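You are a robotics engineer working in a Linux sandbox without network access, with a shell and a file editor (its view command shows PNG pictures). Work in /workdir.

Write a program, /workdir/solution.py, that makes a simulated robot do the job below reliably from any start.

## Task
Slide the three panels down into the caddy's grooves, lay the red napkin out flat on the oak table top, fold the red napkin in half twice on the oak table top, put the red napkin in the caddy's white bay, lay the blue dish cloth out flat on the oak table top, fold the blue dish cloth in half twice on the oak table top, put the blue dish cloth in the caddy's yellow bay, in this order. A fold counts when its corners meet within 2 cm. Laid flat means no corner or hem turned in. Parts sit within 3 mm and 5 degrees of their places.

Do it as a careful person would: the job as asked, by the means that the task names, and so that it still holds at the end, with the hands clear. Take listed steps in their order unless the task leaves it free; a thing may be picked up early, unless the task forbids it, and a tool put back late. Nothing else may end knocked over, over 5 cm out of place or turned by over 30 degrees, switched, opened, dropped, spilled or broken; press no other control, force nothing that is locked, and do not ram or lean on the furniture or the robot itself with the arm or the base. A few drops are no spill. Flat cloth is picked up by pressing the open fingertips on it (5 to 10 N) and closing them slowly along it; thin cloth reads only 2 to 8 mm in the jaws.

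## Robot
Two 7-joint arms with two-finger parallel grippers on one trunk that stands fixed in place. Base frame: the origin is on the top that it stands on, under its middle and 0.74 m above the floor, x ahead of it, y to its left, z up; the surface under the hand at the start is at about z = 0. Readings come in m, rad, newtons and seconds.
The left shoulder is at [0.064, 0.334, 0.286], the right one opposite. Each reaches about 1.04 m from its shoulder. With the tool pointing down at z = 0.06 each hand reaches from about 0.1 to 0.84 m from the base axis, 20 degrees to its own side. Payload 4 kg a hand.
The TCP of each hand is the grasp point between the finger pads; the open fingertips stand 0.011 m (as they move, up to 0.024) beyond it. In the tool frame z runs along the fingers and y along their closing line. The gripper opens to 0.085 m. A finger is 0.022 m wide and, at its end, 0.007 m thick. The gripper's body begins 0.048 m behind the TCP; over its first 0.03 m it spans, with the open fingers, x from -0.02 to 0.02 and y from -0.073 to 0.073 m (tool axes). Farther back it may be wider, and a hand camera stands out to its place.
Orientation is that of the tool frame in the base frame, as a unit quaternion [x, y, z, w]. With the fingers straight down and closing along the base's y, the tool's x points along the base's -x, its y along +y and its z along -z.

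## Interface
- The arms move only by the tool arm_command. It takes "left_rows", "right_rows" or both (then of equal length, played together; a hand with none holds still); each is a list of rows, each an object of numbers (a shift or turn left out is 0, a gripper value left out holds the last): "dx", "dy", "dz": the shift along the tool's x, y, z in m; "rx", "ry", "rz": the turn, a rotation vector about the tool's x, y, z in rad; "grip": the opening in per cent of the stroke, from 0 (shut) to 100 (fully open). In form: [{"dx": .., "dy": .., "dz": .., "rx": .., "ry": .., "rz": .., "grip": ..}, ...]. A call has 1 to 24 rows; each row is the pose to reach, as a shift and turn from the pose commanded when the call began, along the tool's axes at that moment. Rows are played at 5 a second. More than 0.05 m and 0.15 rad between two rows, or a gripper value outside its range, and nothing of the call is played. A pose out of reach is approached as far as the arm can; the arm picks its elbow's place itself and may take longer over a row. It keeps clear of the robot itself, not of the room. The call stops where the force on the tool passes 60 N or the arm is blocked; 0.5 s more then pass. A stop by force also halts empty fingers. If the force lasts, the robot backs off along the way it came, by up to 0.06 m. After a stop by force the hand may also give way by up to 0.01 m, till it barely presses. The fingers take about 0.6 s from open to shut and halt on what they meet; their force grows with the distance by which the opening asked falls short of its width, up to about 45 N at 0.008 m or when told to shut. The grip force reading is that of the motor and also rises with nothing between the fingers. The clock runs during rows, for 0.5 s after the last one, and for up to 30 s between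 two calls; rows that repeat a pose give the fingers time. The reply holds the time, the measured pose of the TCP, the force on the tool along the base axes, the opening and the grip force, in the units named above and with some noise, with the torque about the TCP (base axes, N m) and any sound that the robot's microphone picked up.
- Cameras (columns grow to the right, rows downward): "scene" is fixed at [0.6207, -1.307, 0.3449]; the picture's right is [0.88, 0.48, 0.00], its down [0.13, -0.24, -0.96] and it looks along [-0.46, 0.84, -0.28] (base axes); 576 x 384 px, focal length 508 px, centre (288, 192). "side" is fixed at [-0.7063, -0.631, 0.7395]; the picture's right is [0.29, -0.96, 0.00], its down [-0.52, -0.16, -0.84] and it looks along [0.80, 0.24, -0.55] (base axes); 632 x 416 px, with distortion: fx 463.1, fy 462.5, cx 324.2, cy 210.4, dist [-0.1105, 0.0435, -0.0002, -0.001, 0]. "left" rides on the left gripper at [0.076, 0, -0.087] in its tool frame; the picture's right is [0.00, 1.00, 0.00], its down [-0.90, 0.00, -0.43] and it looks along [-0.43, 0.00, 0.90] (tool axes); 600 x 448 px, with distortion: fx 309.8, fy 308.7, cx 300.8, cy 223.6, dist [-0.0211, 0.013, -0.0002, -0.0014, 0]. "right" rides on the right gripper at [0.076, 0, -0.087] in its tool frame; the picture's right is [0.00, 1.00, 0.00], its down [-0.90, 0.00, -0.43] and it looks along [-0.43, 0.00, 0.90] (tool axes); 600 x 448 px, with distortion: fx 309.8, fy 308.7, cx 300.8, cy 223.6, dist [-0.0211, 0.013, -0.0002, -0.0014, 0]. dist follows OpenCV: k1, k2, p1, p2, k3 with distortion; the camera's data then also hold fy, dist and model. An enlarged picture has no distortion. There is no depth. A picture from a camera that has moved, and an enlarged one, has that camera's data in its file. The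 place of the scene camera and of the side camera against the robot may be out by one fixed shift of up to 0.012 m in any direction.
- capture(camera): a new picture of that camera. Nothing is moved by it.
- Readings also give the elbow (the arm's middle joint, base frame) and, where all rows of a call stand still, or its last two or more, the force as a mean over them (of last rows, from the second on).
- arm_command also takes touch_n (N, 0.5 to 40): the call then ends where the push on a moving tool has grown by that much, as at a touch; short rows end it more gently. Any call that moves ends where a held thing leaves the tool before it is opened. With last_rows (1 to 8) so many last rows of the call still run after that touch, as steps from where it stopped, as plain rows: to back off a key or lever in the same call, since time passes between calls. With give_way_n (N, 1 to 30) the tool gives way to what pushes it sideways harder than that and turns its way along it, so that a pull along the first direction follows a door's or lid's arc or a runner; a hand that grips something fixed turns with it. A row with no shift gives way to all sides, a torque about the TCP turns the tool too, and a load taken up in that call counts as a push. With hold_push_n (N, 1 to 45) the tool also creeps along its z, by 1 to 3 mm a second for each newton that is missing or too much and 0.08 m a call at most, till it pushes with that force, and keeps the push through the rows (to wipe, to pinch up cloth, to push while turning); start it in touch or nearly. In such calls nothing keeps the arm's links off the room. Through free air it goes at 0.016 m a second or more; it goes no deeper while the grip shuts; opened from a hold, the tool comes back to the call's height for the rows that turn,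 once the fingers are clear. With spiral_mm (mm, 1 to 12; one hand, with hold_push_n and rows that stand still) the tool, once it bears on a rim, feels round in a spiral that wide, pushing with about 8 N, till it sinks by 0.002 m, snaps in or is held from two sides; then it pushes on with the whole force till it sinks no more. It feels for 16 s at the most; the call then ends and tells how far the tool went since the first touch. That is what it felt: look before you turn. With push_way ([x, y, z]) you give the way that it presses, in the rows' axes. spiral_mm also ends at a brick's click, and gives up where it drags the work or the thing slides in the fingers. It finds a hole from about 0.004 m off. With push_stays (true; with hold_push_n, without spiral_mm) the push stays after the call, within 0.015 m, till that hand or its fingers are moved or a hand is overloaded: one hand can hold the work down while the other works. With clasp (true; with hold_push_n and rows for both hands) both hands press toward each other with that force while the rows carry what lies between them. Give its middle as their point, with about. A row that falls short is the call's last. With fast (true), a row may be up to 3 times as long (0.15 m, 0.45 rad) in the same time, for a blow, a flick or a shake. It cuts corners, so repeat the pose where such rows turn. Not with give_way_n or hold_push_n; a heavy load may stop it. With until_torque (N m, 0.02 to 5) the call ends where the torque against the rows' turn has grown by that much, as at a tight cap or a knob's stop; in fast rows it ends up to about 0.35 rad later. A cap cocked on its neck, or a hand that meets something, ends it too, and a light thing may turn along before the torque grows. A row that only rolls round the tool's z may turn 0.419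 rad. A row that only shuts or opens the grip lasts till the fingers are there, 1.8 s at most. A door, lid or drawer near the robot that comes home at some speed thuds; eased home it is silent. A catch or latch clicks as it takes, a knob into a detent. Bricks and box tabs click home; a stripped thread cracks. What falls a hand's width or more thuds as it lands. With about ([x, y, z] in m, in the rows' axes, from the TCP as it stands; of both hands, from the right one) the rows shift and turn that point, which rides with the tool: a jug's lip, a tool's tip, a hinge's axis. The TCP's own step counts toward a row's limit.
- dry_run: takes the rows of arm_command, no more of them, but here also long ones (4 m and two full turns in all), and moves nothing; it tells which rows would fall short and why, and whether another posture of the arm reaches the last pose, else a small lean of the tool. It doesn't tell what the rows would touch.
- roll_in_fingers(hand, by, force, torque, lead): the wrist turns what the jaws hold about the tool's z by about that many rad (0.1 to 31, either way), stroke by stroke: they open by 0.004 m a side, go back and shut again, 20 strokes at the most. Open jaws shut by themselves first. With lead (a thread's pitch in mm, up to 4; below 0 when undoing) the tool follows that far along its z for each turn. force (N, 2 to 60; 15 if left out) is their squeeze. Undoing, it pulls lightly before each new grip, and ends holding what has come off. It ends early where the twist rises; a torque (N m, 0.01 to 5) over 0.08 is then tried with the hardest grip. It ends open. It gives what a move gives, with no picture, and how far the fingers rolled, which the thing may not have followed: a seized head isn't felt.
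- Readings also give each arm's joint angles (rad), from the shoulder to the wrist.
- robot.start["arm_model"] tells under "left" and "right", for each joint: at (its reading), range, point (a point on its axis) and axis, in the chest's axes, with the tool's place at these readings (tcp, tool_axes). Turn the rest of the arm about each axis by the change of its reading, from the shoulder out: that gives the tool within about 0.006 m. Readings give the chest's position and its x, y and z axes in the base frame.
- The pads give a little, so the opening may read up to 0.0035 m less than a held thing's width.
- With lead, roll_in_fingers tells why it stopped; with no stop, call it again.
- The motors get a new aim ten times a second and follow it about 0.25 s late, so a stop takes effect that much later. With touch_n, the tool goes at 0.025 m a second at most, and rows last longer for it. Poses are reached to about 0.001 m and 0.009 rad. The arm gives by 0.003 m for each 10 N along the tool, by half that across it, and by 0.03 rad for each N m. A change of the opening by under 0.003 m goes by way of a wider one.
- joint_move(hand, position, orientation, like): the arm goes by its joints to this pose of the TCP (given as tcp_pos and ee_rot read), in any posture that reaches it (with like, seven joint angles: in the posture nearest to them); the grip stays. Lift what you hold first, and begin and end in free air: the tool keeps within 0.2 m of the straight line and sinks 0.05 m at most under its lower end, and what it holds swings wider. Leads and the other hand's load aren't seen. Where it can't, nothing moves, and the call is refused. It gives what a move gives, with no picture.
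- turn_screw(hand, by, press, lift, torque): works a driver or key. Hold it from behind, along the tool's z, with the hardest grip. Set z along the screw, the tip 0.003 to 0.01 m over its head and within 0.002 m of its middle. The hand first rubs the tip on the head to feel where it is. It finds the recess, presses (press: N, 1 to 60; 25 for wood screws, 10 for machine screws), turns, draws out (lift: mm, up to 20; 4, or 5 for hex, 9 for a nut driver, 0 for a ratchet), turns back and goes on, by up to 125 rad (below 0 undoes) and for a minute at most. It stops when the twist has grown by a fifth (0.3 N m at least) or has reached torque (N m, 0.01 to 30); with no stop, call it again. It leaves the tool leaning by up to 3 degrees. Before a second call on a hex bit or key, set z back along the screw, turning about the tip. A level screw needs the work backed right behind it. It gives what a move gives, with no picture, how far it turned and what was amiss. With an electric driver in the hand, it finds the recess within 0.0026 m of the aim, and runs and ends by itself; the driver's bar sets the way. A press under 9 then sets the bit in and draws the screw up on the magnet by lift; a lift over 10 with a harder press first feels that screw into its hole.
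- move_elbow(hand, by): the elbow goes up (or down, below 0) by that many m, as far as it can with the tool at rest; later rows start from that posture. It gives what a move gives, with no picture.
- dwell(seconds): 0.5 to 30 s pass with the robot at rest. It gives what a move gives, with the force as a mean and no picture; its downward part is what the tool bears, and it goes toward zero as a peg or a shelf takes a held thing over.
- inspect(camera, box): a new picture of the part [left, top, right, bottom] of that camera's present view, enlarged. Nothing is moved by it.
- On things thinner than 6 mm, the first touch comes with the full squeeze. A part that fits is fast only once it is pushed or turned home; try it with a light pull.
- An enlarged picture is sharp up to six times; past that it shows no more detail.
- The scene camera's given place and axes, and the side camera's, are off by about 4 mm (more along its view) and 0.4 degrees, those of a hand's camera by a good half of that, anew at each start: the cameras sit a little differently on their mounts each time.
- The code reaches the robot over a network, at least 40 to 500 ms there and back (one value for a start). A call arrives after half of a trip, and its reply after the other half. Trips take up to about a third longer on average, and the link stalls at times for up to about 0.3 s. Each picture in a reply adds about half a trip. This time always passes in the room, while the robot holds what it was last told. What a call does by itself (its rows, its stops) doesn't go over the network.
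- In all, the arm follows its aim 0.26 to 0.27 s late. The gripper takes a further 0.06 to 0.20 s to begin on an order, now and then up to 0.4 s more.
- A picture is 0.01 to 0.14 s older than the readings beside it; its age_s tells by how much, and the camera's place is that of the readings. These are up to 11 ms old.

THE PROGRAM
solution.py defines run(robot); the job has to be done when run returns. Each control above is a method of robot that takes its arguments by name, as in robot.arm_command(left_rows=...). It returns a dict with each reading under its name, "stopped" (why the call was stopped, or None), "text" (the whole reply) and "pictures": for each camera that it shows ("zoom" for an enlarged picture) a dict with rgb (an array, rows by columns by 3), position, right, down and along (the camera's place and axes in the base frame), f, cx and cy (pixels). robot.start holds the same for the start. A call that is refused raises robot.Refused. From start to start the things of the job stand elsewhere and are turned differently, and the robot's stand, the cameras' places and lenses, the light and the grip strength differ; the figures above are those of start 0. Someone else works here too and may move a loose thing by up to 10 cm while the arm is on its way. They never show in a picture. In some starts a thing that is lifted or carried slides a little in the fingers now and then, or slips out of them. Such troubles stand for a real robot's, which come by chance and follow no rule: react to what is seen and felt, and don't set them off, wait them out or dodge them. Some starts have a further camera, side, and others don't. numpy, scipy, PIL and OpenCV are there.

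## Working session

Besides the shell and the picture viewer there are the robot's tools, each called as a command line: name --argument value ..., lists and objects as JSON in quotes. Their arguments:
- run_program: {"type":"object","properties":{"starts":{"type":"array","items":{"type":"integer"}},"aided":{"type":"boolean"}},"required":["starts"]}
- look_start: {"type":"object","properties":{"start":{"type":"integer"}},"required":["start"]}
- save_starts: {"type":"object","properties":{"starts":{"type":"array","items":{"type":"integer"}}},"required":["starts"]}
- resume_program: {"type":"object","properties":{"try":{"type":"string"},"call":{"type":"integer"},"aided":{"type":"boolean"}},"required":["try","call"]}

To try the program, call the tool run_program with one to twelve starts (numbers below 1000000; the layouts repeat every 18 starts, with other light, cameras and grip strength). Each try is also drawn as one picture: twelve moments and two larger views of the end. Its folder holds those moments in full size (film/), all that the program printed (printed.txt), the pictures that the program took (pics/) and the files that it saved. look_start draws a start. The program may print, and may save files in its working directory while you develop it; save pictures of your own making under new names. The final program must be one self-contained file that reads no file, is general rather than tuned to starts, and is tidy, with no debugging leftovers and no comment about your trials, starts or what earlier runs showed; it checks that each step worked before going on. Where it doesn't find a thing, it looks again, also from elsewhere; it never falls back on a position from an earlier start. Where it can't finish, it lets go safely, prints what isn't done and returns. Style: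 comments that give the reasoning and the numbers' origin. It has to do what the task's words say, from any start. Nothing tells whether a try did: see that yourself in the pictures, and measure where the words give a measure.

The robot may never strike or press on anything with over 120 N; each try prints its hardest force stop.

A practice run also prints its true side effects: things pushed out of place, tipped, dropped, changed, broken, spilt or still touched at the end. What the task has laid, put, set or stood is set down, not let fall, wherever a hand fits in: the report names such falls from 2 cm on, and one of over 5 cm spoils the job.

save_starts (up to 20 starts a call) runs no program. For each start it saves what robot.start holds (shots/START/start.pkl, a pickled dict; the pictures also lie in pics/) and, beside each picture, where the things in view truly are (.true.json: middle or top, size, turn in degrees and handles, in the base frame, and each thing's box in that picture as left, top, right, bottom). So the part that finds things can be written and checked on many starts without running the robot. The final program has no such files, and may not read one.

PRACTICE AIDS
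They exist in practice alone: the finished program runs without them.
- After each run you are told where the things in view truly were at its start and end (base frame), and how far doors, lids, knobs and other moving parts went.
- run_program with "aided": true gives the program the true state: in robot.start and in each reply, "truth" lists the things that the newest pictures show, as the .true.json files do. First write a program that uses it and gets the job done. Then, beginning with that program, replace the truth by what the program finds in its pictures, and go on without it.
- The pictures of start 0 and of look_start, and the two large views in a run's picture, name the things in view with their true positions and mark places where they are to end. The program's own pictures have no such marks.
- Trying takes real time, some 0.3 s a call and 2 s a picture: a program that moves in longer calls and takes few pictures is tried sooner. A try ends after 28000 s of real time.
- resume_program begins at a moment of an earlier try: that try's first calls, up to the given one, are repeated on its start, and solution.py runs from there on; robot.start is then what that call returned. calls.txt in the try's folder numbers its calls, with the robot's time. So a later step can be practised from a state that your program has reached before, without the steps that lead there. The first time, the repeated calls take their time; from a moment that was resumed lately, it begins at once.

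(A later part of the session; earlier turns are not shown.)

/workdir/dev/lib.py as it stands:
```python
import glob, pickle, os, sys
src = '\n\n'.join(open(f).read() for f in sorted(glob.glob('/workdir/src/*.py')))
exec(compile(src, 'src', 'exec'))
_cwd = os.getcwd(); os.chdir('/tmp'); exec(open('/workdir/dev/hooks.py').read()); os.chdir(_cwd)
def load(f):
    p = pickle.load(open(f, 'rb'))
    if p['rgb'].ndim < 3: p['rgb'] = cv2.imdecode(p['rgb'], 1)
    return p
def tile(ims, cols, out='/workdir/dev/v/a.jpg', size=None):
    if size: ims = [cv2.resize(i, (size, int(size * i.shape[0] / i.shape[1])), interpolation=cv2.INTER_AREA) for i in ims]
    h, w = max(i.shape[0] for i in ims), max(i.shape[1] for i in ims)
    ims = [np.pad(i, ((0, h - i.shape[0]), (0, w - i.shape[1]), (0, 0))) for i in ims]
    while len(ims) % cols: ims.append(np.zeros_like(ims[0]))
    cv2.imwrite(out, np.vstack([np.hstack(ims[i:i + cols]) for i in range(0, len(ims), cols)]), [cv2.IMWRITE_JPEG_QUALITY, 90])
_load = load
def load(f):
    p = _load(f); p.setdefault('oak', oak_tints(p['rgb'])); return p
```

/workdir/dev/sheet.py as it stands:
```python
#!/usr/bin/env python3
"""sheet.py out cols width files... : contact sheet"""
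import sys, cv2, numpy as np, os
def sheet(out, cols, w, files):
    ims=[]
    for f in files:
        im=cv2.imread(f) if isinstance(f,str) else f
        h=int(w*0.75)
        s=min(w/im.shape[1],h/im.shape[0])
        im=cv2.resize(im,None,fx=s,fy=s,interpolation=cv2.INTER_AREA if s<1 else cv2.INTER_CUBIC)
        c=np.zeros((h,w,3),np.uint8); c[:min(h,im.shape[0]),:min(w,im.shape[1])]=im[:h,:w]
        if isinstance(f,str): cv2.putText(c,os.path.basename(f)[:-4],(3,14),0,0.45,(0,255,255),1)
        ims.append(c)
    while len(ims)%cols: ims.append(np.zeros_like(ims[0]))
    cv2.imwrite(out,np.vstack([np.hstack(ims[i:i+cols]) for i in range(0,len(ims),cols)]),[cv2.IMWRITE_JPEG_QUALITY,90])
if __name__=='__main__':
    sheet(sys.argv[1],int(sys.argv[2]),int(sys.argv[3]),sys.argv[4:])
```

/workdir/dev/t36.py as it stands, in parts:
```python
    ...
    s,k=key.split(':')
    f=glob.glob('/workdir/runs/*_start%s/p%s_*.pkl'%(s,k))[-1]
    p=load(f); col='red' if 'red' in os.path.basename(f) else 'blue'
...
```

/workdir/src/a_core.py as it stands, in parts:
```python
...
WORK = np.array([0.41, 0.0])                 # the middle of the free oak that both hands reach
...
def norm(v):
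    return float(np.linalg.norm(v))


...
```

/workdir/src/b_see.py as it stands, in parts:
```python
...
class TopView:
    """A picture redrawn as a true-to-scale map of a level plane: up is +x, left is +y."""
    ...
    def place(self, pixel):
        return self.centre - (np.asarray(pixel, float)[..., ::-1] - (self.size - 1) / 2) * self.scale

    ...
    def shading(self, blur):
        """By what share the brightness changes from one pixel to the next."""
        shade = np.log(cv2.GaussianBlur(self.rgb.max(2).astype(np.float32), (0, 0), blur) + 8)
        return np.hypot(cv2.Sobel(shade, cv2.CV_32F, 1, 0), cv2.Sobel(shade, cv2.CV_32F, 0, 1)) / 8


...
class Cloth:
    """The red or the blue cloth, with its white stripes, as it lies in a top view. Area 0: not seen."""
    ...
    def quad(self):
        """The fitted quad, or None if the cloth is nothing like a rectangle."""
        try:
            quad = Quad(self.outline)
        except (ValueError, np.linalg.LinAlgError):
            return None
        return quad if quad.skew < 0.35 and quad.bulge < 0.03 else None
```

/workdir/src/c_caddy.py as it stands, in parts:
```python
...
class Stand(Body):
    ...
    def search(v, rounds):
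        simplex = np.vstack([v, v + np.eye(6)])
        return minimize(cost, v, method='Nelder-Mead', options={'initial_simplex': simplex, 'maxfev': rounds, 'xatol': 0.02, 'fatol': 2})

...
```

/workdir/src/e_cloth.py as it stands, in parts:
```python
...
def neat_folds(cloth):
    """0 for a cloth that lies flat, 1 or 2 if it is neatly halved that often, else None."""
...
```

View /workdir/dev/v/a.jpg

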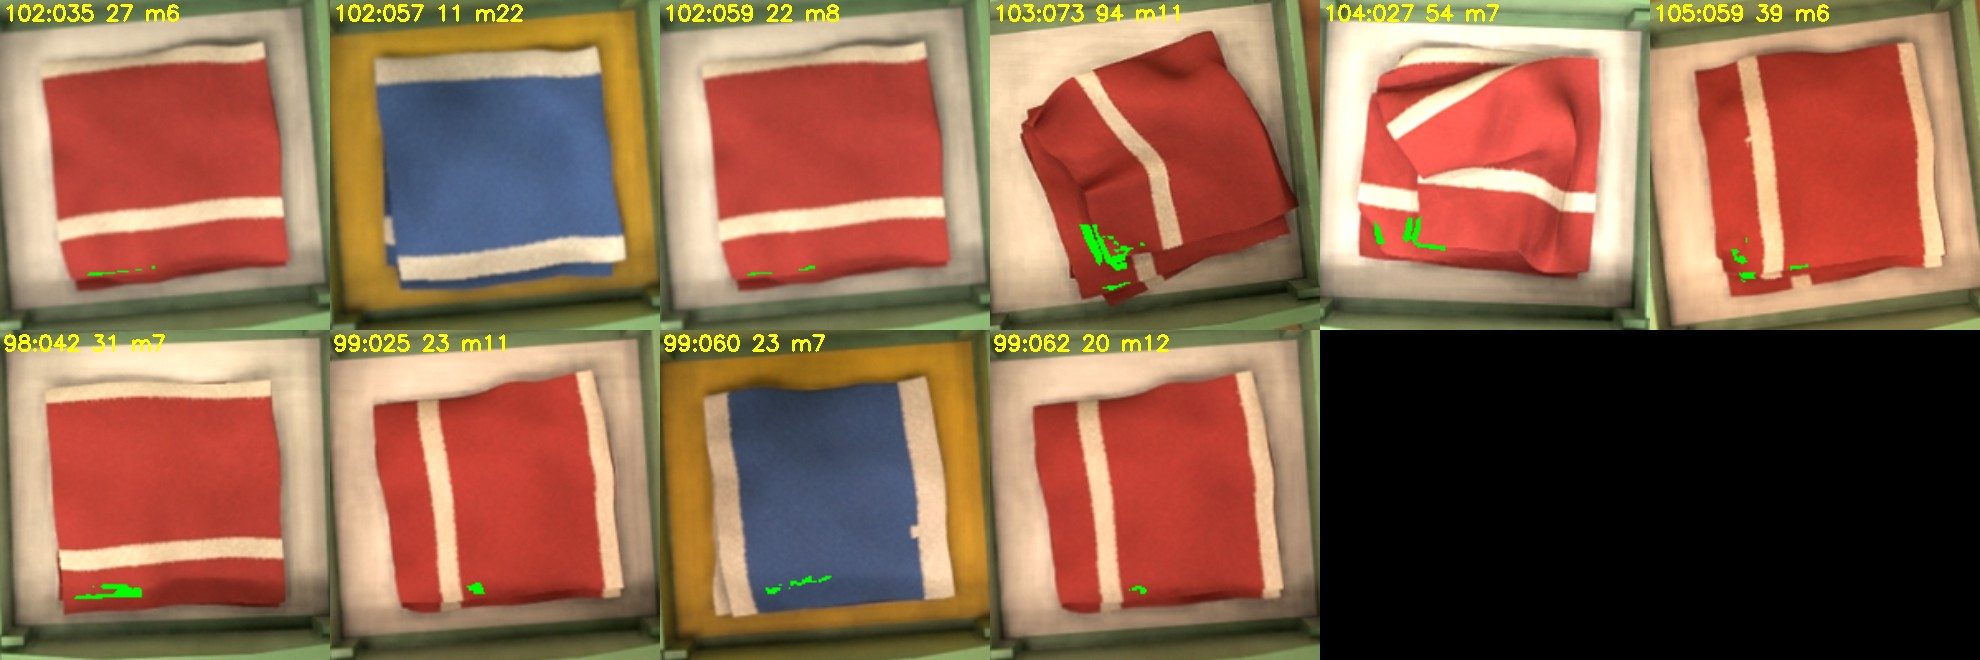

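```bash
cd /workdir && python3 dev/t34.py 023 && cp dev/v/a.jpg dev/v/b.jpg; for s in 103 104; do grep -n -E "taken|in bay|BAY|hover" runs/026_start$s/log.txt | cut -c1-220; done
```

```text
150:#699 t=1775 taken real=4313 l [0.431, 0.22, 0.171] w0.0249 F[-0.5, -0.4, -0.9] j-0.1 | r [0.48, -0.006, 0.222] w0.0030 F[-0.7, 0.5, -0.7] j0.4
151:#703 t=1782 hover 0.4611872146118721
152:#704 t=1787 in bay real=4392 l [0.4, 0.24, 0.299] w0.0852 F[0.3, -0.4, -0.1] j-0.2 | r [0.097, -0.611, 0.044] w0.0030 F[-0.3, -0.2, -0.3] j0.8
153:#709 t=1796 BAY extent 96 sides 136 142 middle [-0.006, -0.016]
54:#229 t=567 taken real=1219 l [0.426, 0.213, 0.168] w0.0253 F[0.0, 0.4, -0.4] j-0.3 | r [0.482, -0.01, 0.218] w0.0034 F[-0.2, 1.4, 0.1] j0.2
55:#233 t=574 hover 0.4439461883408072
56:#234 t=579 in bay real=1286 l [0.4, 0.24, 0.3] w0.0851 F[-0.8, -0.5, 0.0] j-0.4 | r [0.076, -0.598, 0.044] w0.0034 F[0.5, 0.2, 0.3] j0.8
57:#240 t=589 BAY extent 73 sides 142 134 middle [-0.002, -0.005]
```

View /workdir/dev/v/b.jpg

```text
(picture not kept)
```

```bash
cd /workdir && for s in 103 104 99 102; do ls runs/026_start$s/x*{zcarry,zhover,zbay}*; done; python3 dev/sheet.py dev/v/a.jpg 4 480 runs/026_start103/x06[6-9]*zlow* runs/026_start103/x07[0-4]*z*.jpg runs/026_start104/x02[2-8]*z*.jpg | tail -2
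```

```text
runs/026_start103/x071_zcarry.jpg
runs/026_start103/x072_zhover.jpg
runs/026_start103/x074_zbay.jpg
runs/026_start104/x025_zcarry.jpg
runs/026_start104/x026_zhover.jpg
runs/026_start104/x028_zbay.jpg
runs/026_start99/x023_zcarry.jpg
runs/026_start99/x024_zhover.jpg
runs/026_start99/x026_zbay.jpg
runs/026_start99/x058_zcarry.jpg
runs/026_start99/x059_zhover.jpg
runs/026_start99/x061_zbay.jpg
runs/026_start99/x063_zbay.jpg
runs/026_start102/x033_zcarry.jpg
runs/026_start102/x034_zhover.jpg
runs/026_start102/x036_zbay.jpg
runs/026_start102/x055_zcarry.jpg
runs/026_start102/x056_zhover.jpg
runs/026_start102/x058_zbay.jpg
runs/026_start102/x060_zbay.jpg
```

View /workdir/dev/v/a.jpg

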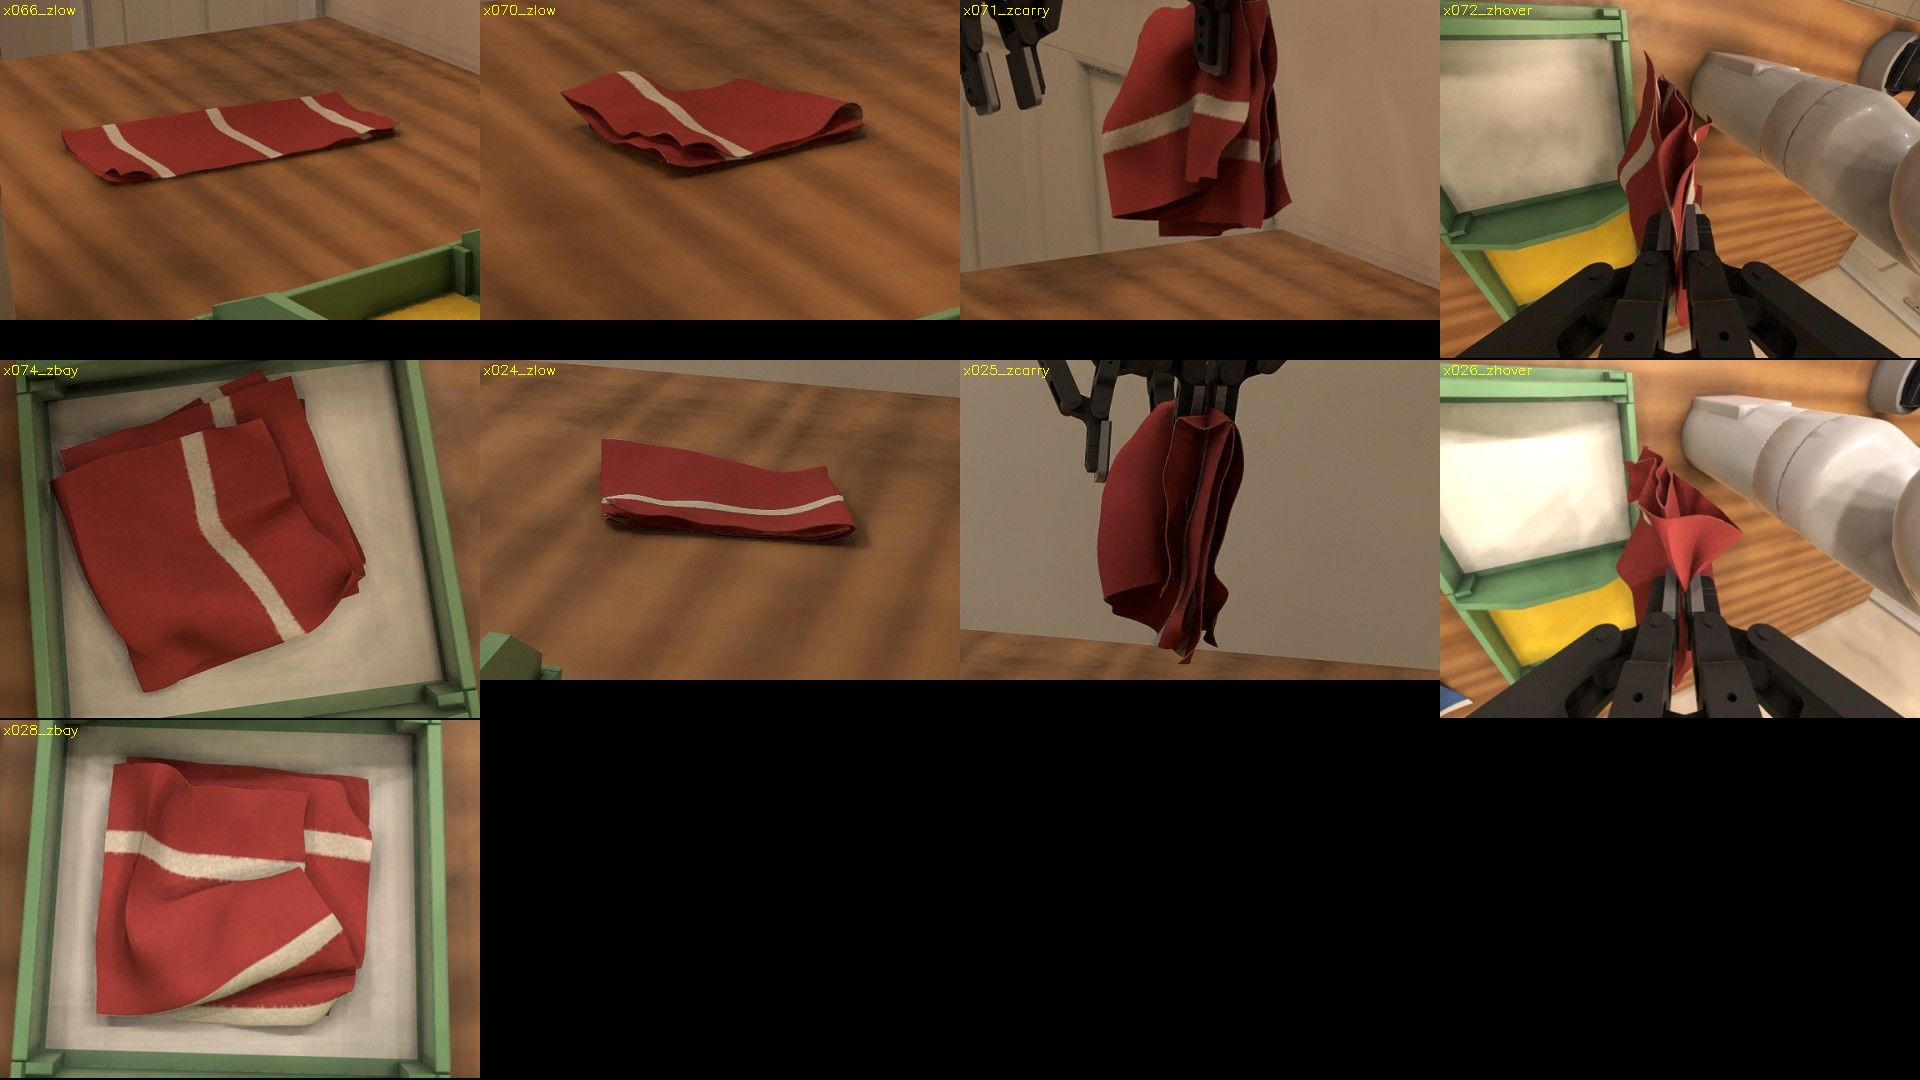

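```bash
cd /workdir && cat dev/lib.py dev/t37.py; grep -n -B6 "fold2" runs/023_start73/log.txt | cut -c1-200 | head -24; grep -n -B6 "fold2" runs/026_start99/log.txt | cut -c1-200 | head -16
```

```text
import glob, pickle, os, sys
src = '\n\n'.join(open(f).read() for f in sorted(glob.glob('/workdir/src/*.py')))
exec(compile(src, 'src', 'exec'))
_cwd = os.getcwd(); os.chdir('/tmp'); exec(open('/workdir/dev/hooks.py').read()); os.chdir(_cwd)
def load(f):
    p = pickle.load(open(f, 'rb'))
    if p['rgb'].ndim < 3: p['rgb'] = cv2.imdecode(p['rgb'], 1)
    return p
def tile(ims, cols, out='/workdir/dev/v/a.jpg', size=None):
    if size: ims = [cv2.resize(i, (size, int(size * i.shape[0] / i.shape[1])), interpolation=cv2.INTER_AREA) for i in ims]
    h, w = max(i.shape[0] for i in ims), max(i.shape[1] for i in ims)
    ims = [np.pad(i, ((0, h - i.shape[0]), (0, w - i.shape[1]), (0, 0))) for i in ims]
    while len(ims) % cols: ims.append(np.zeros_like(ims[0]))
    cv2.imwrite(out, np.vstack([np.hstack(ims[i:i + cols]) for i in range(0, len(ims), cols)]), [cv2.IMWRITE_JPEG_QUALITY, 90])
_load = load
def load(f):
    p = _load(f); p.setdefault('oak', oak_tints(p['rgb'])); return p
exec(open('/workdir/dev/lib.py').read())
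out=[]
for f in sorted(glob.glob('/workdir/runs/%s_start*/p*fold[12].pkl'%sys.argv[1])):
    p=load(f); col='red' if 'red' in os.path.basename(f) else 'blue'
    cl=Cloth(TopView(p,WORK,0.27),col)
    if not cl.area: continue
    out.append('%s:%s/%s=%s%s'%(f[23:26].strip('/'),os.path.basename(f)[1:4],f[-5],neat_folds(cl),'R' if f[-5]=='2' and rumpled(cl.view,cl.dye,-X-Y) else ''))
print(' '.join(o for o in out if '/1=' in o)); print(' '.join(o for o in out if '/2=' in o))
39-#201 t=450 RESULT 018_redfold1 folds 1 A385 s 276 136 279 138 m 4 4 2 1 b 16 12 8 8 g2
40-#207 t=462 pinched real=962 l [0.408, 0.046, 0.027] w0.0026 F[-0.5, 0.3, 6.4] j-0.3 | r [0.408, -0.046, 0.031] w0.0602 F[-0.7, -0.3, -0.2] j-0.1
41-#210 t=482 pinched real=1051 l [0.406, 0.027, 0.071] w0.0026 F[0.1, 0.2, 0.2] j-0.3 | r [0.407, -0.049, 0.029] w0.0039 F[0.0, 0.1, 0.1] j-0.1
42-#211 t=485 lifted real=1074 l [0.28, 0.056, 0.188] w0.0026 F[-0.2, -2.4, 1.5] j-0.5 | r [0.279, -0.033, 0.187] w0.0038 F[0.1, 2.2, -1.0] j0.4
43-#215 t=498 UNTWIST right [0.129, -0.407, 0.541, 1.834, 0.391, 1.581, -1.168]
44-#216 t=502 UNTWISTED [-0.855, -0.298, -0.016, 1.82, 0.129, 1.466, -0.733]
45:#221 t=509 RESULT 022_redfold2 folds 2 A186 s 138 136 135 136 m 5 5 0 7 b 13 11 7 9 g3
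--
62-#302 t=713 RESULT 036_bluefold1 folds 1 A400 s 283 141 280 142 m 5 11 1 1 b 8 19 8 7 g2
63-#308 t=730 pinched real=1765 l [0.41, 0.046, 0.027] w0.0031 F[-1.2, -0.5, 6.6] j-0.5 | r [0.412, -0.049, 0.03] w0.0602 F[0.0, 0.2, 0.3] j-0.2
64-#311 t=737 pinched real=1813 l [0.409, 0.029, 0.069] w0.0031 F[0.2, 0.0, -0.4] j-0.5 | r [0.411, -0.052, 0.03] w0.0033 F[-0.3, 0.1, 2.9] j-0.2
65-#312 t=740 lifted real=1833 l [0.28, 0.057, 0.192] w0.0031 F[-0.3, -7.7, 2.3] j-0.8 | r [0.28, -0.032, 0.188] w0.0033 F[0.6, 8.0, -3.2] j0.4
66-#316 t=753 UNTWIST right [0.084, -0.4, 0.511, 1.841, 0.379, 1.567, -1.154]
67-#317 t=756 UNTWISTED [-0.864, -0.297, -0.021, 1.82, 0.127, 1.464, -0.731]
68:#322 t=764 RESULT 040_bluefold2 folds 2 A195 s 135 136 141 147 m 8 -1 1 4 b 9 8 6 7 g1
--
86-#400 t=992 RESULT 053_bluefold1 folds 1 A389 s 284 139 281 136 m 4 9 0 0 b 11 14 6 7 g1
87-#406 t=1004 pinched real=2594 l [0.41, 0.044, 0.028] w0.0020 F[-1.4, 1.4, 7.8] j-0.3 | r [0.41, -0.047, 0.032] w0.0599 F[-0.2, 0.1, 0.3] j-0.2
88-#409 t=1010 pinched real=2627 l [0.409, 0.026, 0.07] w0.0020 F[0.6, 0.0, 0.0] j-0.2 | r [0.411, -0.049, 0.03] w0.0033 F[1.6, 0.6, 1.4] j-0.2
89-#410 t=1013 lifted real=2645 l [0.28, 0.056, 0.191] w0.0020 F[-1.3, -4.1, 1.2] j-0.3 | r [0.279, -0.032, 0.189] w0.0033 F[0.1, 4.7, -2.3] j0.4
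90-#414 t=1026 UNTWIST right [0.066, -0.403, 0.492, 1.836, 0.372, 1.578, -1.152]
91-#415 t=1029 UNTWISTED [-0.88, -0.293, -0.024, 1.819, 0.12, 1.466, -0.719]
92:#420 t=1037 RESULT 057_bluefold2 folds -1 A215 s 162 143 149 142 m 13 7 10 6 b 10 13 18 6 g3
--
39-#169 t=396 pinched real=713 l [0.524, -0.0, 0.025] w0.0019 F[-0.7, 1.2, 7.7] j-0.6 | r [0.295, 0.006, 0.025] w0.0019 F[0.1, -1.2, 7.5] j-0.9
40-#170 t=399 lifted real=727 l [0.524, -0.13, 0.181] w0.0019 F[0.4, 0.7, -0.7] j-0.7 | r [0.296, -0.132, 0.185] w0.0019 F[0.7, 0.7, 0.5] j-1.4
41-#177 t=417 RESULT 017_redfold1 folds 1 A382 s 273 138 278 138 m 5 6 0 3 b 14 10 9 10 g2
42-#183 t=429 pinched real=786 l [0.409, 0.049, 0.027] w0.0025 F[0.9, -0.8, 6.6] j-0.4 | r [0.411, -0.046, 0.031] w0.0602 F[0.0, 0.6, 0.5] j-0.5
43-#186 t=439 pinched real=856 l [0.409, 0.031, 0.07] w0.0025 F[-0.2, 0.3, -0.4] j-0.4 | r [0.411, -0.05, 0.029] w0.0073 F[-0.3, -0.4, 0.7] j-0.5
44-#187 t=442 lifted real=875 l [0.28, 0.058, 0.186] w0.0025 F[0.1, 0.0, 0.0] j-0.6 | r [0.278, -0.032, 0.186] w0.0027 F[-0.2, 0.1, 0.0] j0.0
45:#196 t=464 RESULT 021_redfold2 folds 2 A188 s 136 136 140 134 m 3 3 0 2 b 10 11 6 9 g2
--
73-#315 t=784 RESULT 038_bluefold1 folds 1 A399 s 280 140 282 142 m 8 5 0 0 b 14 8 7 10 g1
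74-#321 t=801 pinched real=1773 l [0.412, 0.05, 0.027] w0.0049 F[-0.9, 0.9, 8.7] j-0.4 | r [0.409, -0.049, 0.03] w0.0603 F[0.3, -0.3, -0.3] j-0.1
75-#324 t=807 pinched real=1813 l [0.41, 0.033, 0.07] w0.0045 F[0.9, -0.5, 0.4] j-0.4 | r [0.408, -0.051, 0.03] w0.0035 F[0.0, 0.0, 2.0] j-0.1
76-#325 t=810 lifted real=1835 l [0.28, 0.06, 0.19] w0.0045 F[0.7, -2.3, 0.7] j-0.5 | r [0.279, -0.034, 0.188] w0.0035 F[0.0, 2.5, 0.1] j0.5
77-#329 t=822 UNTWIST right [0.042, -0.422, 0.567, 1.836, 0.396, 1.559, -1.058]
78-#330 t=826 UNTWISTED [-0.944, -0.297, 0.021, 1.82, 0.119, 1.45, -0.609]
79:#335 t=835 RESULT 042_bluefold2 folds -1 A202 s 149 137 139 141 m 4 3 1 3 b 10 9 8 10 g3
--
```

```bash
cd /workdir && cat > dev/t40.py <<'EOF'
exec(open('/workdir/dev/lib.py').read())
import re
rows=[]
for run in sys.argv[1:]:
  for d in sorted(glob.glob('/workdir/runs/%s_start*'%run)):
    L=open(d+'/log.txt').read().splitlines(); nth={}
    for i,l in enumerate(L):
        m=re.search(r'RESULT (\d+)_(red|blue)(\w*)fold2',l)
        if not m: continue
        col=m[2]; nth[col]=nth.get(col,0)+1
        j=i-1
        while 'RESULT' not in L[j]: j-=1
        seg=L[j+1:i]; pin=[s for s in seg if 'pinched' in s]; lif=[s for s in seg if 'lifted' in s]
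        W=lambda s:[float(x)*1e3 for x in re.findall(r'w(0\.\d+)',s)]
        if len(pin)<2 or not lif: continue
        F=re.findall(r'F\[([^\]]*)\]',lif[0]); Fy=float(F[1].split(',')[1])
        f=glob.glob(d+'/p%s_*.pkl'%m[1])[0]; p=load(f); cl=Cloth(TopView(p,WORK,0.27),col)
        q=cl.quad()
        ok=neat_folds(cl)==2
        view,dye=cl.view,cl.dye
        pixels = np.argwhere(dye)[:, ::-1].astype(np.int32)
        corner = max(view.place(cv2.boxPoints(cv2.minAreaRect(pixels))), key=lambda p: p @ (-X-Y))
        hull = cv2.fillConvexPoly(np.zeros_like(dye), cv2.convexHull(pixels), 1)
        inside = (cv2.distanceTransform(hull, cv2.DIST_L2, 5) > 9) & (cv2.distanceTransform(dye, cv2.DIST_L2, 5) > 4)
        pts=np.argwhere(inside); near=np.linalg.norm(view.place(pts[:,::-1])-corner,axis=1)<0.055
        v=np.sort(view.shading(1.0)[inside][near])[::-1]; sc=v[25]*1e3 if len(v)>25 else 0
        before=re.search(r' s ([\d ]+) m ([-\d ]+) b',L[j])
        # stripes along y or x before
        print('%s %4s:%s %-4s n%d L%.1f R%.1f->%.1f T%4.1f | %s sh%3.0f max%s m%s | before %s / %s'%(run,d.split('start')[1],m[1],col,nth[col],W(pin[0])[0],W(pin[-1])[1],W(lif[0])[1],Fy,'OK ' if ok else 'bad',sc,
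              '%.0f'%(q.sides.max()*1e3) if q is not None else '-', '%.0f'%(q.missing.max()*1e3) if q is not None else '-', before and before[1], before and before[2]))
EOF
python3 dev/t40.py 021 022 023 024 026
```

```text
021   60:021 red  n1 L7.0 R3.6->2.9 T 8.3 | OK  sh 22 max140 m5 | before 278 139 277 136 / 8 6 -0 1
021   60:050 blue n1 L4.0 R3.7->3.7 T 1.4 | OK  sh  8 max145 m5 | before 280 140 283 142 / 6 5 1 2
021   61:022 red  n1 L2.6 R2.9->2.9 T 5.5 | OK  sh  8 max139 m1 | before 274 138 280 135 / 5 4 -0 0
021   61:041 blue n1 L5.3 R3.6->3.6 T 7.9 | OK  sh  9 max145 m7 | before 278 141 283 142 / 4 6 1 2
021   62:022 red  n1 L2.5 R2.7->2.7 T 9.2 | OK  sh 17 max141 m4 | before 277 138 275 138 / 8 6 -0 1
021   62:041 blue n1 L3.0 R3.7->3.7 T 3.3 | OK  sh  8 max143 m6 | before 279 140 282 143 / 7 5 1 1
021   65:027 red  n1 L1.9 R3.4->2.7 T 3.4 | OK  sh 25 max141 m10 | before 273 137 280 139 / 9 5 3 1
021   65:046 blue n1 L3.5 R5.1->3.8 T 9.6 | OK  sh  9 max141 m6 | before 278 141 280 142 / 6 -0 -0 1
021   67:059 red  n1 L2.2 R2.8->2.8 T 4.1 | bad sh 48 max145 m4 | before 273 138 279 138 / 6 7 1 3
021   68:036 red  n1 L2.9 R7.9->3.2 T 2.7 | OK  sh 18 max141 m6 | before 275 136 275 139 / 6 5 -1 0
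021   71:021 red  n1 L2.4 R2.6->2.6 T 3.2 | bad sh 31 max156 m7 | before 273 138 277 138 / 4 10 1 1
021   71:040 blue n1 L4.7 R4.1->4.1 T 5.8 | bad sh  8 max148 m10 | before 277 141 281 140 / 5 4 0 7
023   73:022 red  n1 L2.6 R3.9->3.8 T 2.2 | OK  sh 11 max138 m7 | before 276 136 279 138 / 4 4 2 1
023   73:040 blue n1 L3.1 R3.3->3.3 T 8.0 | OK  sh 14 max147 m8 | before 283 141 280 142 / 5 11 1 1
023   73:057 blue n2 L2.0 R3.3->3.3 T 4.7 | bad sh 21 max162 m13 | before 284 139 281 136 / 4 9 0 0
023   73:073 blue n3 L3.3 R6.2->4.0 T 4.7 | OK  sh 11 max143 m5 | before 278 141 280 143 / 5 4 1 1
023   74:021 red  n1 L4.0 R2.6->2.6 T 2.7 | OK  sh 23 max140 m7 | before 275 138 279 137 / 6 3 2 1
023   74:042 blue n1 L3.3 R6.7->6.7 T 3.0 | OK  sh  8 max145 m7 | before 277 141 284 142 / 4 4 2 2
023   76:021 red  n1 L4.5 R3.2->3.2 T 1.6 | bad sh 34 max140 m3 | before 274 137 278 140 / 6 6 -1 0
023   76:046 blue n1 L3.4 R5.4->3.6 T 6.0 | OK  sh  9 max147 m9 | before 280 139 281 144 / 9 4 1 1
023   77:020 red  n1 L5.1 R3.4->3.4 T-0.1 | bad sh148 max140 m3 | before 279 138 276 139 / 5 2 1 1
023   77:039 blue n1 L4.9 R4.7->4.7 T 4.5 | OK  sh 20 max144 m5 | before 275 141 282 142 / 6 1 2 1
023   77:059 red  n2 L2.8 R3.5->3.5 T 2.5 | OK  sh 11 max140 m4 | before 281 137 276 135 / 6 9 -1 1
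023   78:020 red  n1 L4.3 R2.7->2.7 T 2.6 | OK  sh  8 max139 m3 | before 274 137 277 139 / 5 2 1 2
023   78:051 blue n1 L4.4 R3.4->3.4 T 2.8 | OK  sh 15 max143 m6 | before 274 141 280 142 / 5 6 1 1
023   79:022 red  n1 L3.7 R3.0->3.0 T 2.2 | OK  sh 10 max140 m6 | before 273 138 281 138 / 4 1 1 3
023   79:049 blue n1 L6.6 R3.6->3.8 T 2.7 | OK  sh 13 max141 m5 | before 276 140 282 141 / 1 5 -0 3
023   79:076 blue n2 L4.1 R4.1->4.1 T 2.7 | bad sh 14 max145 m13 | before 277 137 280 137 / 5 5 3 -1
023   80:025 red  n1 L3.8 R3.0->3.0 T 2.2 | OK  sh 25 max137 m3 | before 277 140 270 128 / 6 8 0 -5
023   80:045 blue n1 L3.9 R3.5->3.5 T 3.3 | OK  sh 11 max144 m9 | before 278 139 283 139 / 6 4 1 -1
023   80:071 blue n2 L3.4 R3.6->3.6 T 4.6 | bad sh 50 max156 m11 | before 278 140 282 142 / 7 5 -1 1
023   80:083 blue n3 L3.4 R3.1->3.1 T 4.0 | bad sh 43 max141 m5 | before 278 142 281 142 / 5 3 2 1
023   81:043 red  n1 L5.8 R4.0->3.5 T 5.4 | OK  sh 12 max140 m3 | before 277 138 277 137 / 6 5 0 2
023   81:065 blue n1 L6.8 R4.8->4.8 T 6.3 | OK  sh 10 max144 m6 | before 278 140 279 144 / 5 5 -0 0
023   82:024 red  n1 L5.8 R3.3->3.3 T 1.1 | OK  sh 19 max143 m5 | before 273 138 280 138 / 2 7 2 2
023   82:046 blue n1 L5.8 R4.2->4.2 T 5.6 | OK  sh 16 max141 m5 | before 277 141 277 141 / 7 5 1 -1
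023   82:066 red  n2 L2.4 R2.9->2.9 T 4.6 | OK  sh 30 max142 m7 | before 273 139 278 137 / 6 6 2 2
023   83:031 red  n1 L4.0 R4.9->2.7 T 2.3 | bad sh 25 max155 m19 | before 280 138 276 138 / 7 2 1 1
023   83:052 red  n2 L4.5 R5.5->3.1 T 2.0 | bad sh  9 max162 m20 | before 278 137 275 139 / 7 8 1 -1
023   83:070 red  n3 L5.4 R5.3->2.7 T 0.1 | bad sh 14 max186 m28 | before 268 133 273 140 / 8 8 -2 0
024   84:027 red  n1 L2.5 R2.4->2.4 T 2.9 | bad sh 56 max153 m9 | before 279 139 276 137 / 9 7 2 -1
024   86:029 red  n1 L1.5 R2.4->2.4 T 1.6 | bad sh 38 max162 m8 | before 278 138 275 137 / 6 6 1 0
024   87:028 red  n1 L2.9 R3.1->3.1 T-0.1 | OK  sh 10 max140 m7 | before 277 138 276 138 / 2 7 1 2
024   88:030 red  n1 L3.0 R2.7->2.7 T 3.1 | bad sh 66 max140 m4 | before 274 138 278 137 / 7 7 -0 -0
024   90:029 red  n1 L4.2 R2.7->2.7 T 1.8 | OK  sh 21 max139 m4 | before 278 137 275 138 / 5 8 1 2
024   91:026 red  n1 L4.0 R6.5->3.0 T 0.8 | OK  sh 14 max138 m3 | before 277 137 277 139 / 3 6 1 1
024   92:037 red  n1 L3.2 R2.8->2.8 T 2.4 | OK  sh 13 max140 m7 | before 275 139 278 138 / 2 7 1 2
024   93:047 red  n1 L4.9 R5.4->2.7 T 3.8 | OK  sh  8 max139 m6 | before 275 137 278 138 / 3 9 1 1
024   94:031 red  n1 L2.5 R2.9->2.9 T 2.0 | OK  sh 14 max142 m5 | before 275 136 278 136 / 5 5 0 -2
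024   95:025 red  n1 L2.1 R6.3->1.8 T 2.4 | bad sh 19 max- m- | before 277 138 279 138 / 7 5 1 2
026  100:037 red  n1 L1.5 R2.3->2.3 T 2.3 | bad sh 21 max158 m12 | before 273 138 278 139 / 6 5 -1 0
026  100:060 red  n2 L2.4 R2.2->2.2 T 5.9 | bad sh 13 max148 m8 | before 279 135 275 137 / 4 8 -1 1
026  102:031 red  n1 L4.4 R3.0->3.0 T 2.6 | OK  sh  9 max139 m4 | before 279 138 274 140 / 5 9 -2 1
026  102:053 blue n1 L5.0 R5.2->5.2 T 0.7 | OK  sh 10 max142 m5 | before 280 138 283 139 / 6 6 2 2
026  103:031 red  n1 L2.2 R2.7->2.7 T 3.5 | bad sh 24 max166 m38 | before 276 138 276 138 / -1 5 1 0
026  103:069 red  n2 L6.1 R4.4->2.6 T 5.1 | OK  sh 23 max143 m6 | before 283 138 275 136 / 4 5 -0 -1
026  104:023 red  n1 L2.6 R2.9->2.9 T 1.4 | OK  sh 17 max140 m5 | before 273 139 276 136 / 0 8 1 2
026  104:073 red  n3 L2.3 R2.9->2.5 T 3.4 | bad sh 50 max146 m9 | before 276 137 272 139 / 8 9 -2 -2
026  105:032 red  n1 L3.5 R2.6->2.6 T 0.5 | bad sh 28 max157 m10 | before 279 137 274 139 / 5 5 -2 1
026  105:055 red  n2 L3.3 R2.8->2.8 T 3.3 | OK  sh 11 max138 m4 | before 282 139 276 138 / 5 6 0 2
026  106:034 red  n1 L3.8 R2.4->2.4 T 2.6 | bad sh 80 max138 m3 | before 277 139 280 137 / 7 3 4 1
026  106:063 red  n2 L4.2 R2.2->2.2 T 2.6 | bad sh 57 max146 m8 | before 279 138 274 139 / 5 7 1 -0
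026  107:040 red  n1 L5.8 R2.8->2.8 T 5.7 | bad sh 56 max141 m5 | before 274 139 281 137 / 4 8 -1 2
026  107:075 red  n2 L4.9 R2.5->2.5 T 4.0 | bad sh 61 max139 m6 | before 277 138 280 139 / 6 3 1 2
026   96:021 red  n1 L3.3 R2.9->2.9 T 4.1 | bad sh 38 max139 m5 | before 277 134 278 138 / 5 8 2 2
026   96:064 red  n2 L1.5 R2.5->2.5 T-0.4 | bad sh 38 max159 m16 | before 274 136 280 135 / -2 4 2 1
026   97:048 red  n1 L2.3 R2.4->2.4 T-0.1 | bad sh 32 max151 m13 | before 280 139 278 136 / 8 6 2 1
026   97:070 red  n2 L5.0 R5.1->2.8 T 3.5 | bad sh 52 max154 m19 | before 278 138 275 138 / 5 5 -0 1
026   98:038 red  n1 L4.6 R4.4->2.6 T 3.5 | OK  sh 10 max142 m7 | before 280 138 273 139 / 1 4 -2 1
026   98:057 red  n2 L1.8 R2.3->2.3 T 0.2 | bad sh 32 max- m- | before 273 144 278 131 / 4 6 7 -4
026   99:021 red  n1 L2.5 R7.3->2.7 T 0.1 | OK  sh 11 max140 m3 | before 273 138 278 138 / 5 6 0 3
026   99:042 blue n1 L4.9 R3.5->3.5 T 2.5 | bad sh 46 max149 m4 | before 280 140 282 142 / 8 5 0 0
026   99:056 blue n2 L3.1 R6.2->6.2 T 0.6 | OK  sh 17 max144 m4 | before 277 143 280 140 / 4 8 0 1
```

```bash
cd /workdir && cat dev/t39.py; cat > dev/t41.py <<'EOF'
exec(open('/workdir/dev/lib.py').read())
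ims=[]
for key in sys.argv[1:]:
    s,k=key.split(':'); k=int(k); d=glob.glob('/workdir/runs/*_start%s'%s)[-1]
    f=glob.glob(d+'/p%03d_*.pkl'%k)[0]; p=load(f)
    hang=sorted(g for g in glob.glob(d+'/x*zhang.jpg') if int(os.path.basename(g)[1:4])<k)[-1]
    h=cv2.imread(hang); H,W=h.shape[:2]; h=cv2.resize(h[int(H*0.2):int(H*0.95),int(W*0.22):int(W*0.78)],(320,320))
    h=np.clip(h*(150/np.percentile(h.max(2),60)),0,255).astype(np.uint8)
    v=TopView(p,WORK+[-0.015,0.0],0.096,0.002,0.0006); im=v.rgb.astype(np.float32); m=np.median(im.max(2)[120:200,120:200])
    im=np.clip((im/m)**1.4*190,0,255).astype(np.uint8)[:,:,::-1].copy(); im=cv2.resize(im,(320,320))
    cv2.putText(h,key,(3,20),0,0.7,(0,255,255),2); ims+= [h,im]
tile(ims,6)
EOF
python3 dev/t41.py 100:37 100:60 103:31 105:32 106:34 106:63 107:40 107:75 96:21 97:48 97:70 84:27 86:29 88:30 77:20 102:31 99:21 93:47
```

```text
import glob, cv2, numpy as np, sys
ims=[]
for k in sys.argv[1:]:
    s,n=k.split(':'); n=int(n); d=sorted(glob.glob('/workdir/runs/*_start'+s))[-1]
    fs=sorted(glob.glob(d+'/x*.jpg')); i=[j for j,f in enumerate(fs) if '/x%03d_'%n in f][0]
    f1=[f for f in fs[:i] if 'fold1' in f][-1]; z=[f for f in fs[:i] if 'zhang' in f][-1]
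    sq=lambda b:cv2.resize(b[:, (b.shape[1]-b.shape[0])//2:(b.shape[1]+b.shape[0])//2],(320,320))
    a=cv2.imread(f1)[110:430,190:350]; b=sq(cv2.imread(z)); c=cv2.resize(cv2.imread(fs[i])[170:370,170:370],(240,240)); e=cv2.imread(fs[i+1]); e=cv2.resize(e[int(e.shape[0]*.3):int(e.shape[0]*.72)],(240,80))
    im=np.hstack([a,b[:,40:280],np.vstack([c,e])]); cv2.putText(im,k,(163,20),0,0.7,(0,255,255),2); ims.append(im)
while len(ims)%3: ims.append(ims[0]*0)
cv2.imwrite('/workdir/dev/v/a.jpg',np.vstack([np.hstack(ims[i:i+3]) for i in range(0,len(ims),3)]),[1,88])
```

View /workdir/dev/v/a.jpg

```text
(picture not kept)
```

```bash
cd /workdir && cat > dev/t42.py <<'EOF'
exec(open('/workdir/dev/lib.py').read())
ims=[]
for key in sys.argv[1:]:
    s,k=key.split(':'); k=int(k); d=glob.glob('/workdir/runs/*_start%s'%s)[-1]
    hang=sorted(g for g in glob.glob(d+'/x*zhang.jpg') if int(os.path.basename(g)[1:4])<k)[-1]
    h=cv2.imread(hang); H,W=h.shape[:2]; h=cv2.resize(h[int(H*0.05):int(H*0.85),int(W*0.22):int(W*0.78)],(480,480),interpolation=cv2.INTER_CUBIC)
    h=np.clip(h*(170/np.percentile(h.max(2),60)),0,255).astype(np.uint8)
    cv2.putText(h,key,(3,20),0,0.7,(0,255,255),2); ims+= [h]
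tile(ims,4)
EOF
python3 dev/t42.py 107:40 107:75 96:21 96:64 102:31 102:53 84:27 105:55
```

```text
(no output)
```

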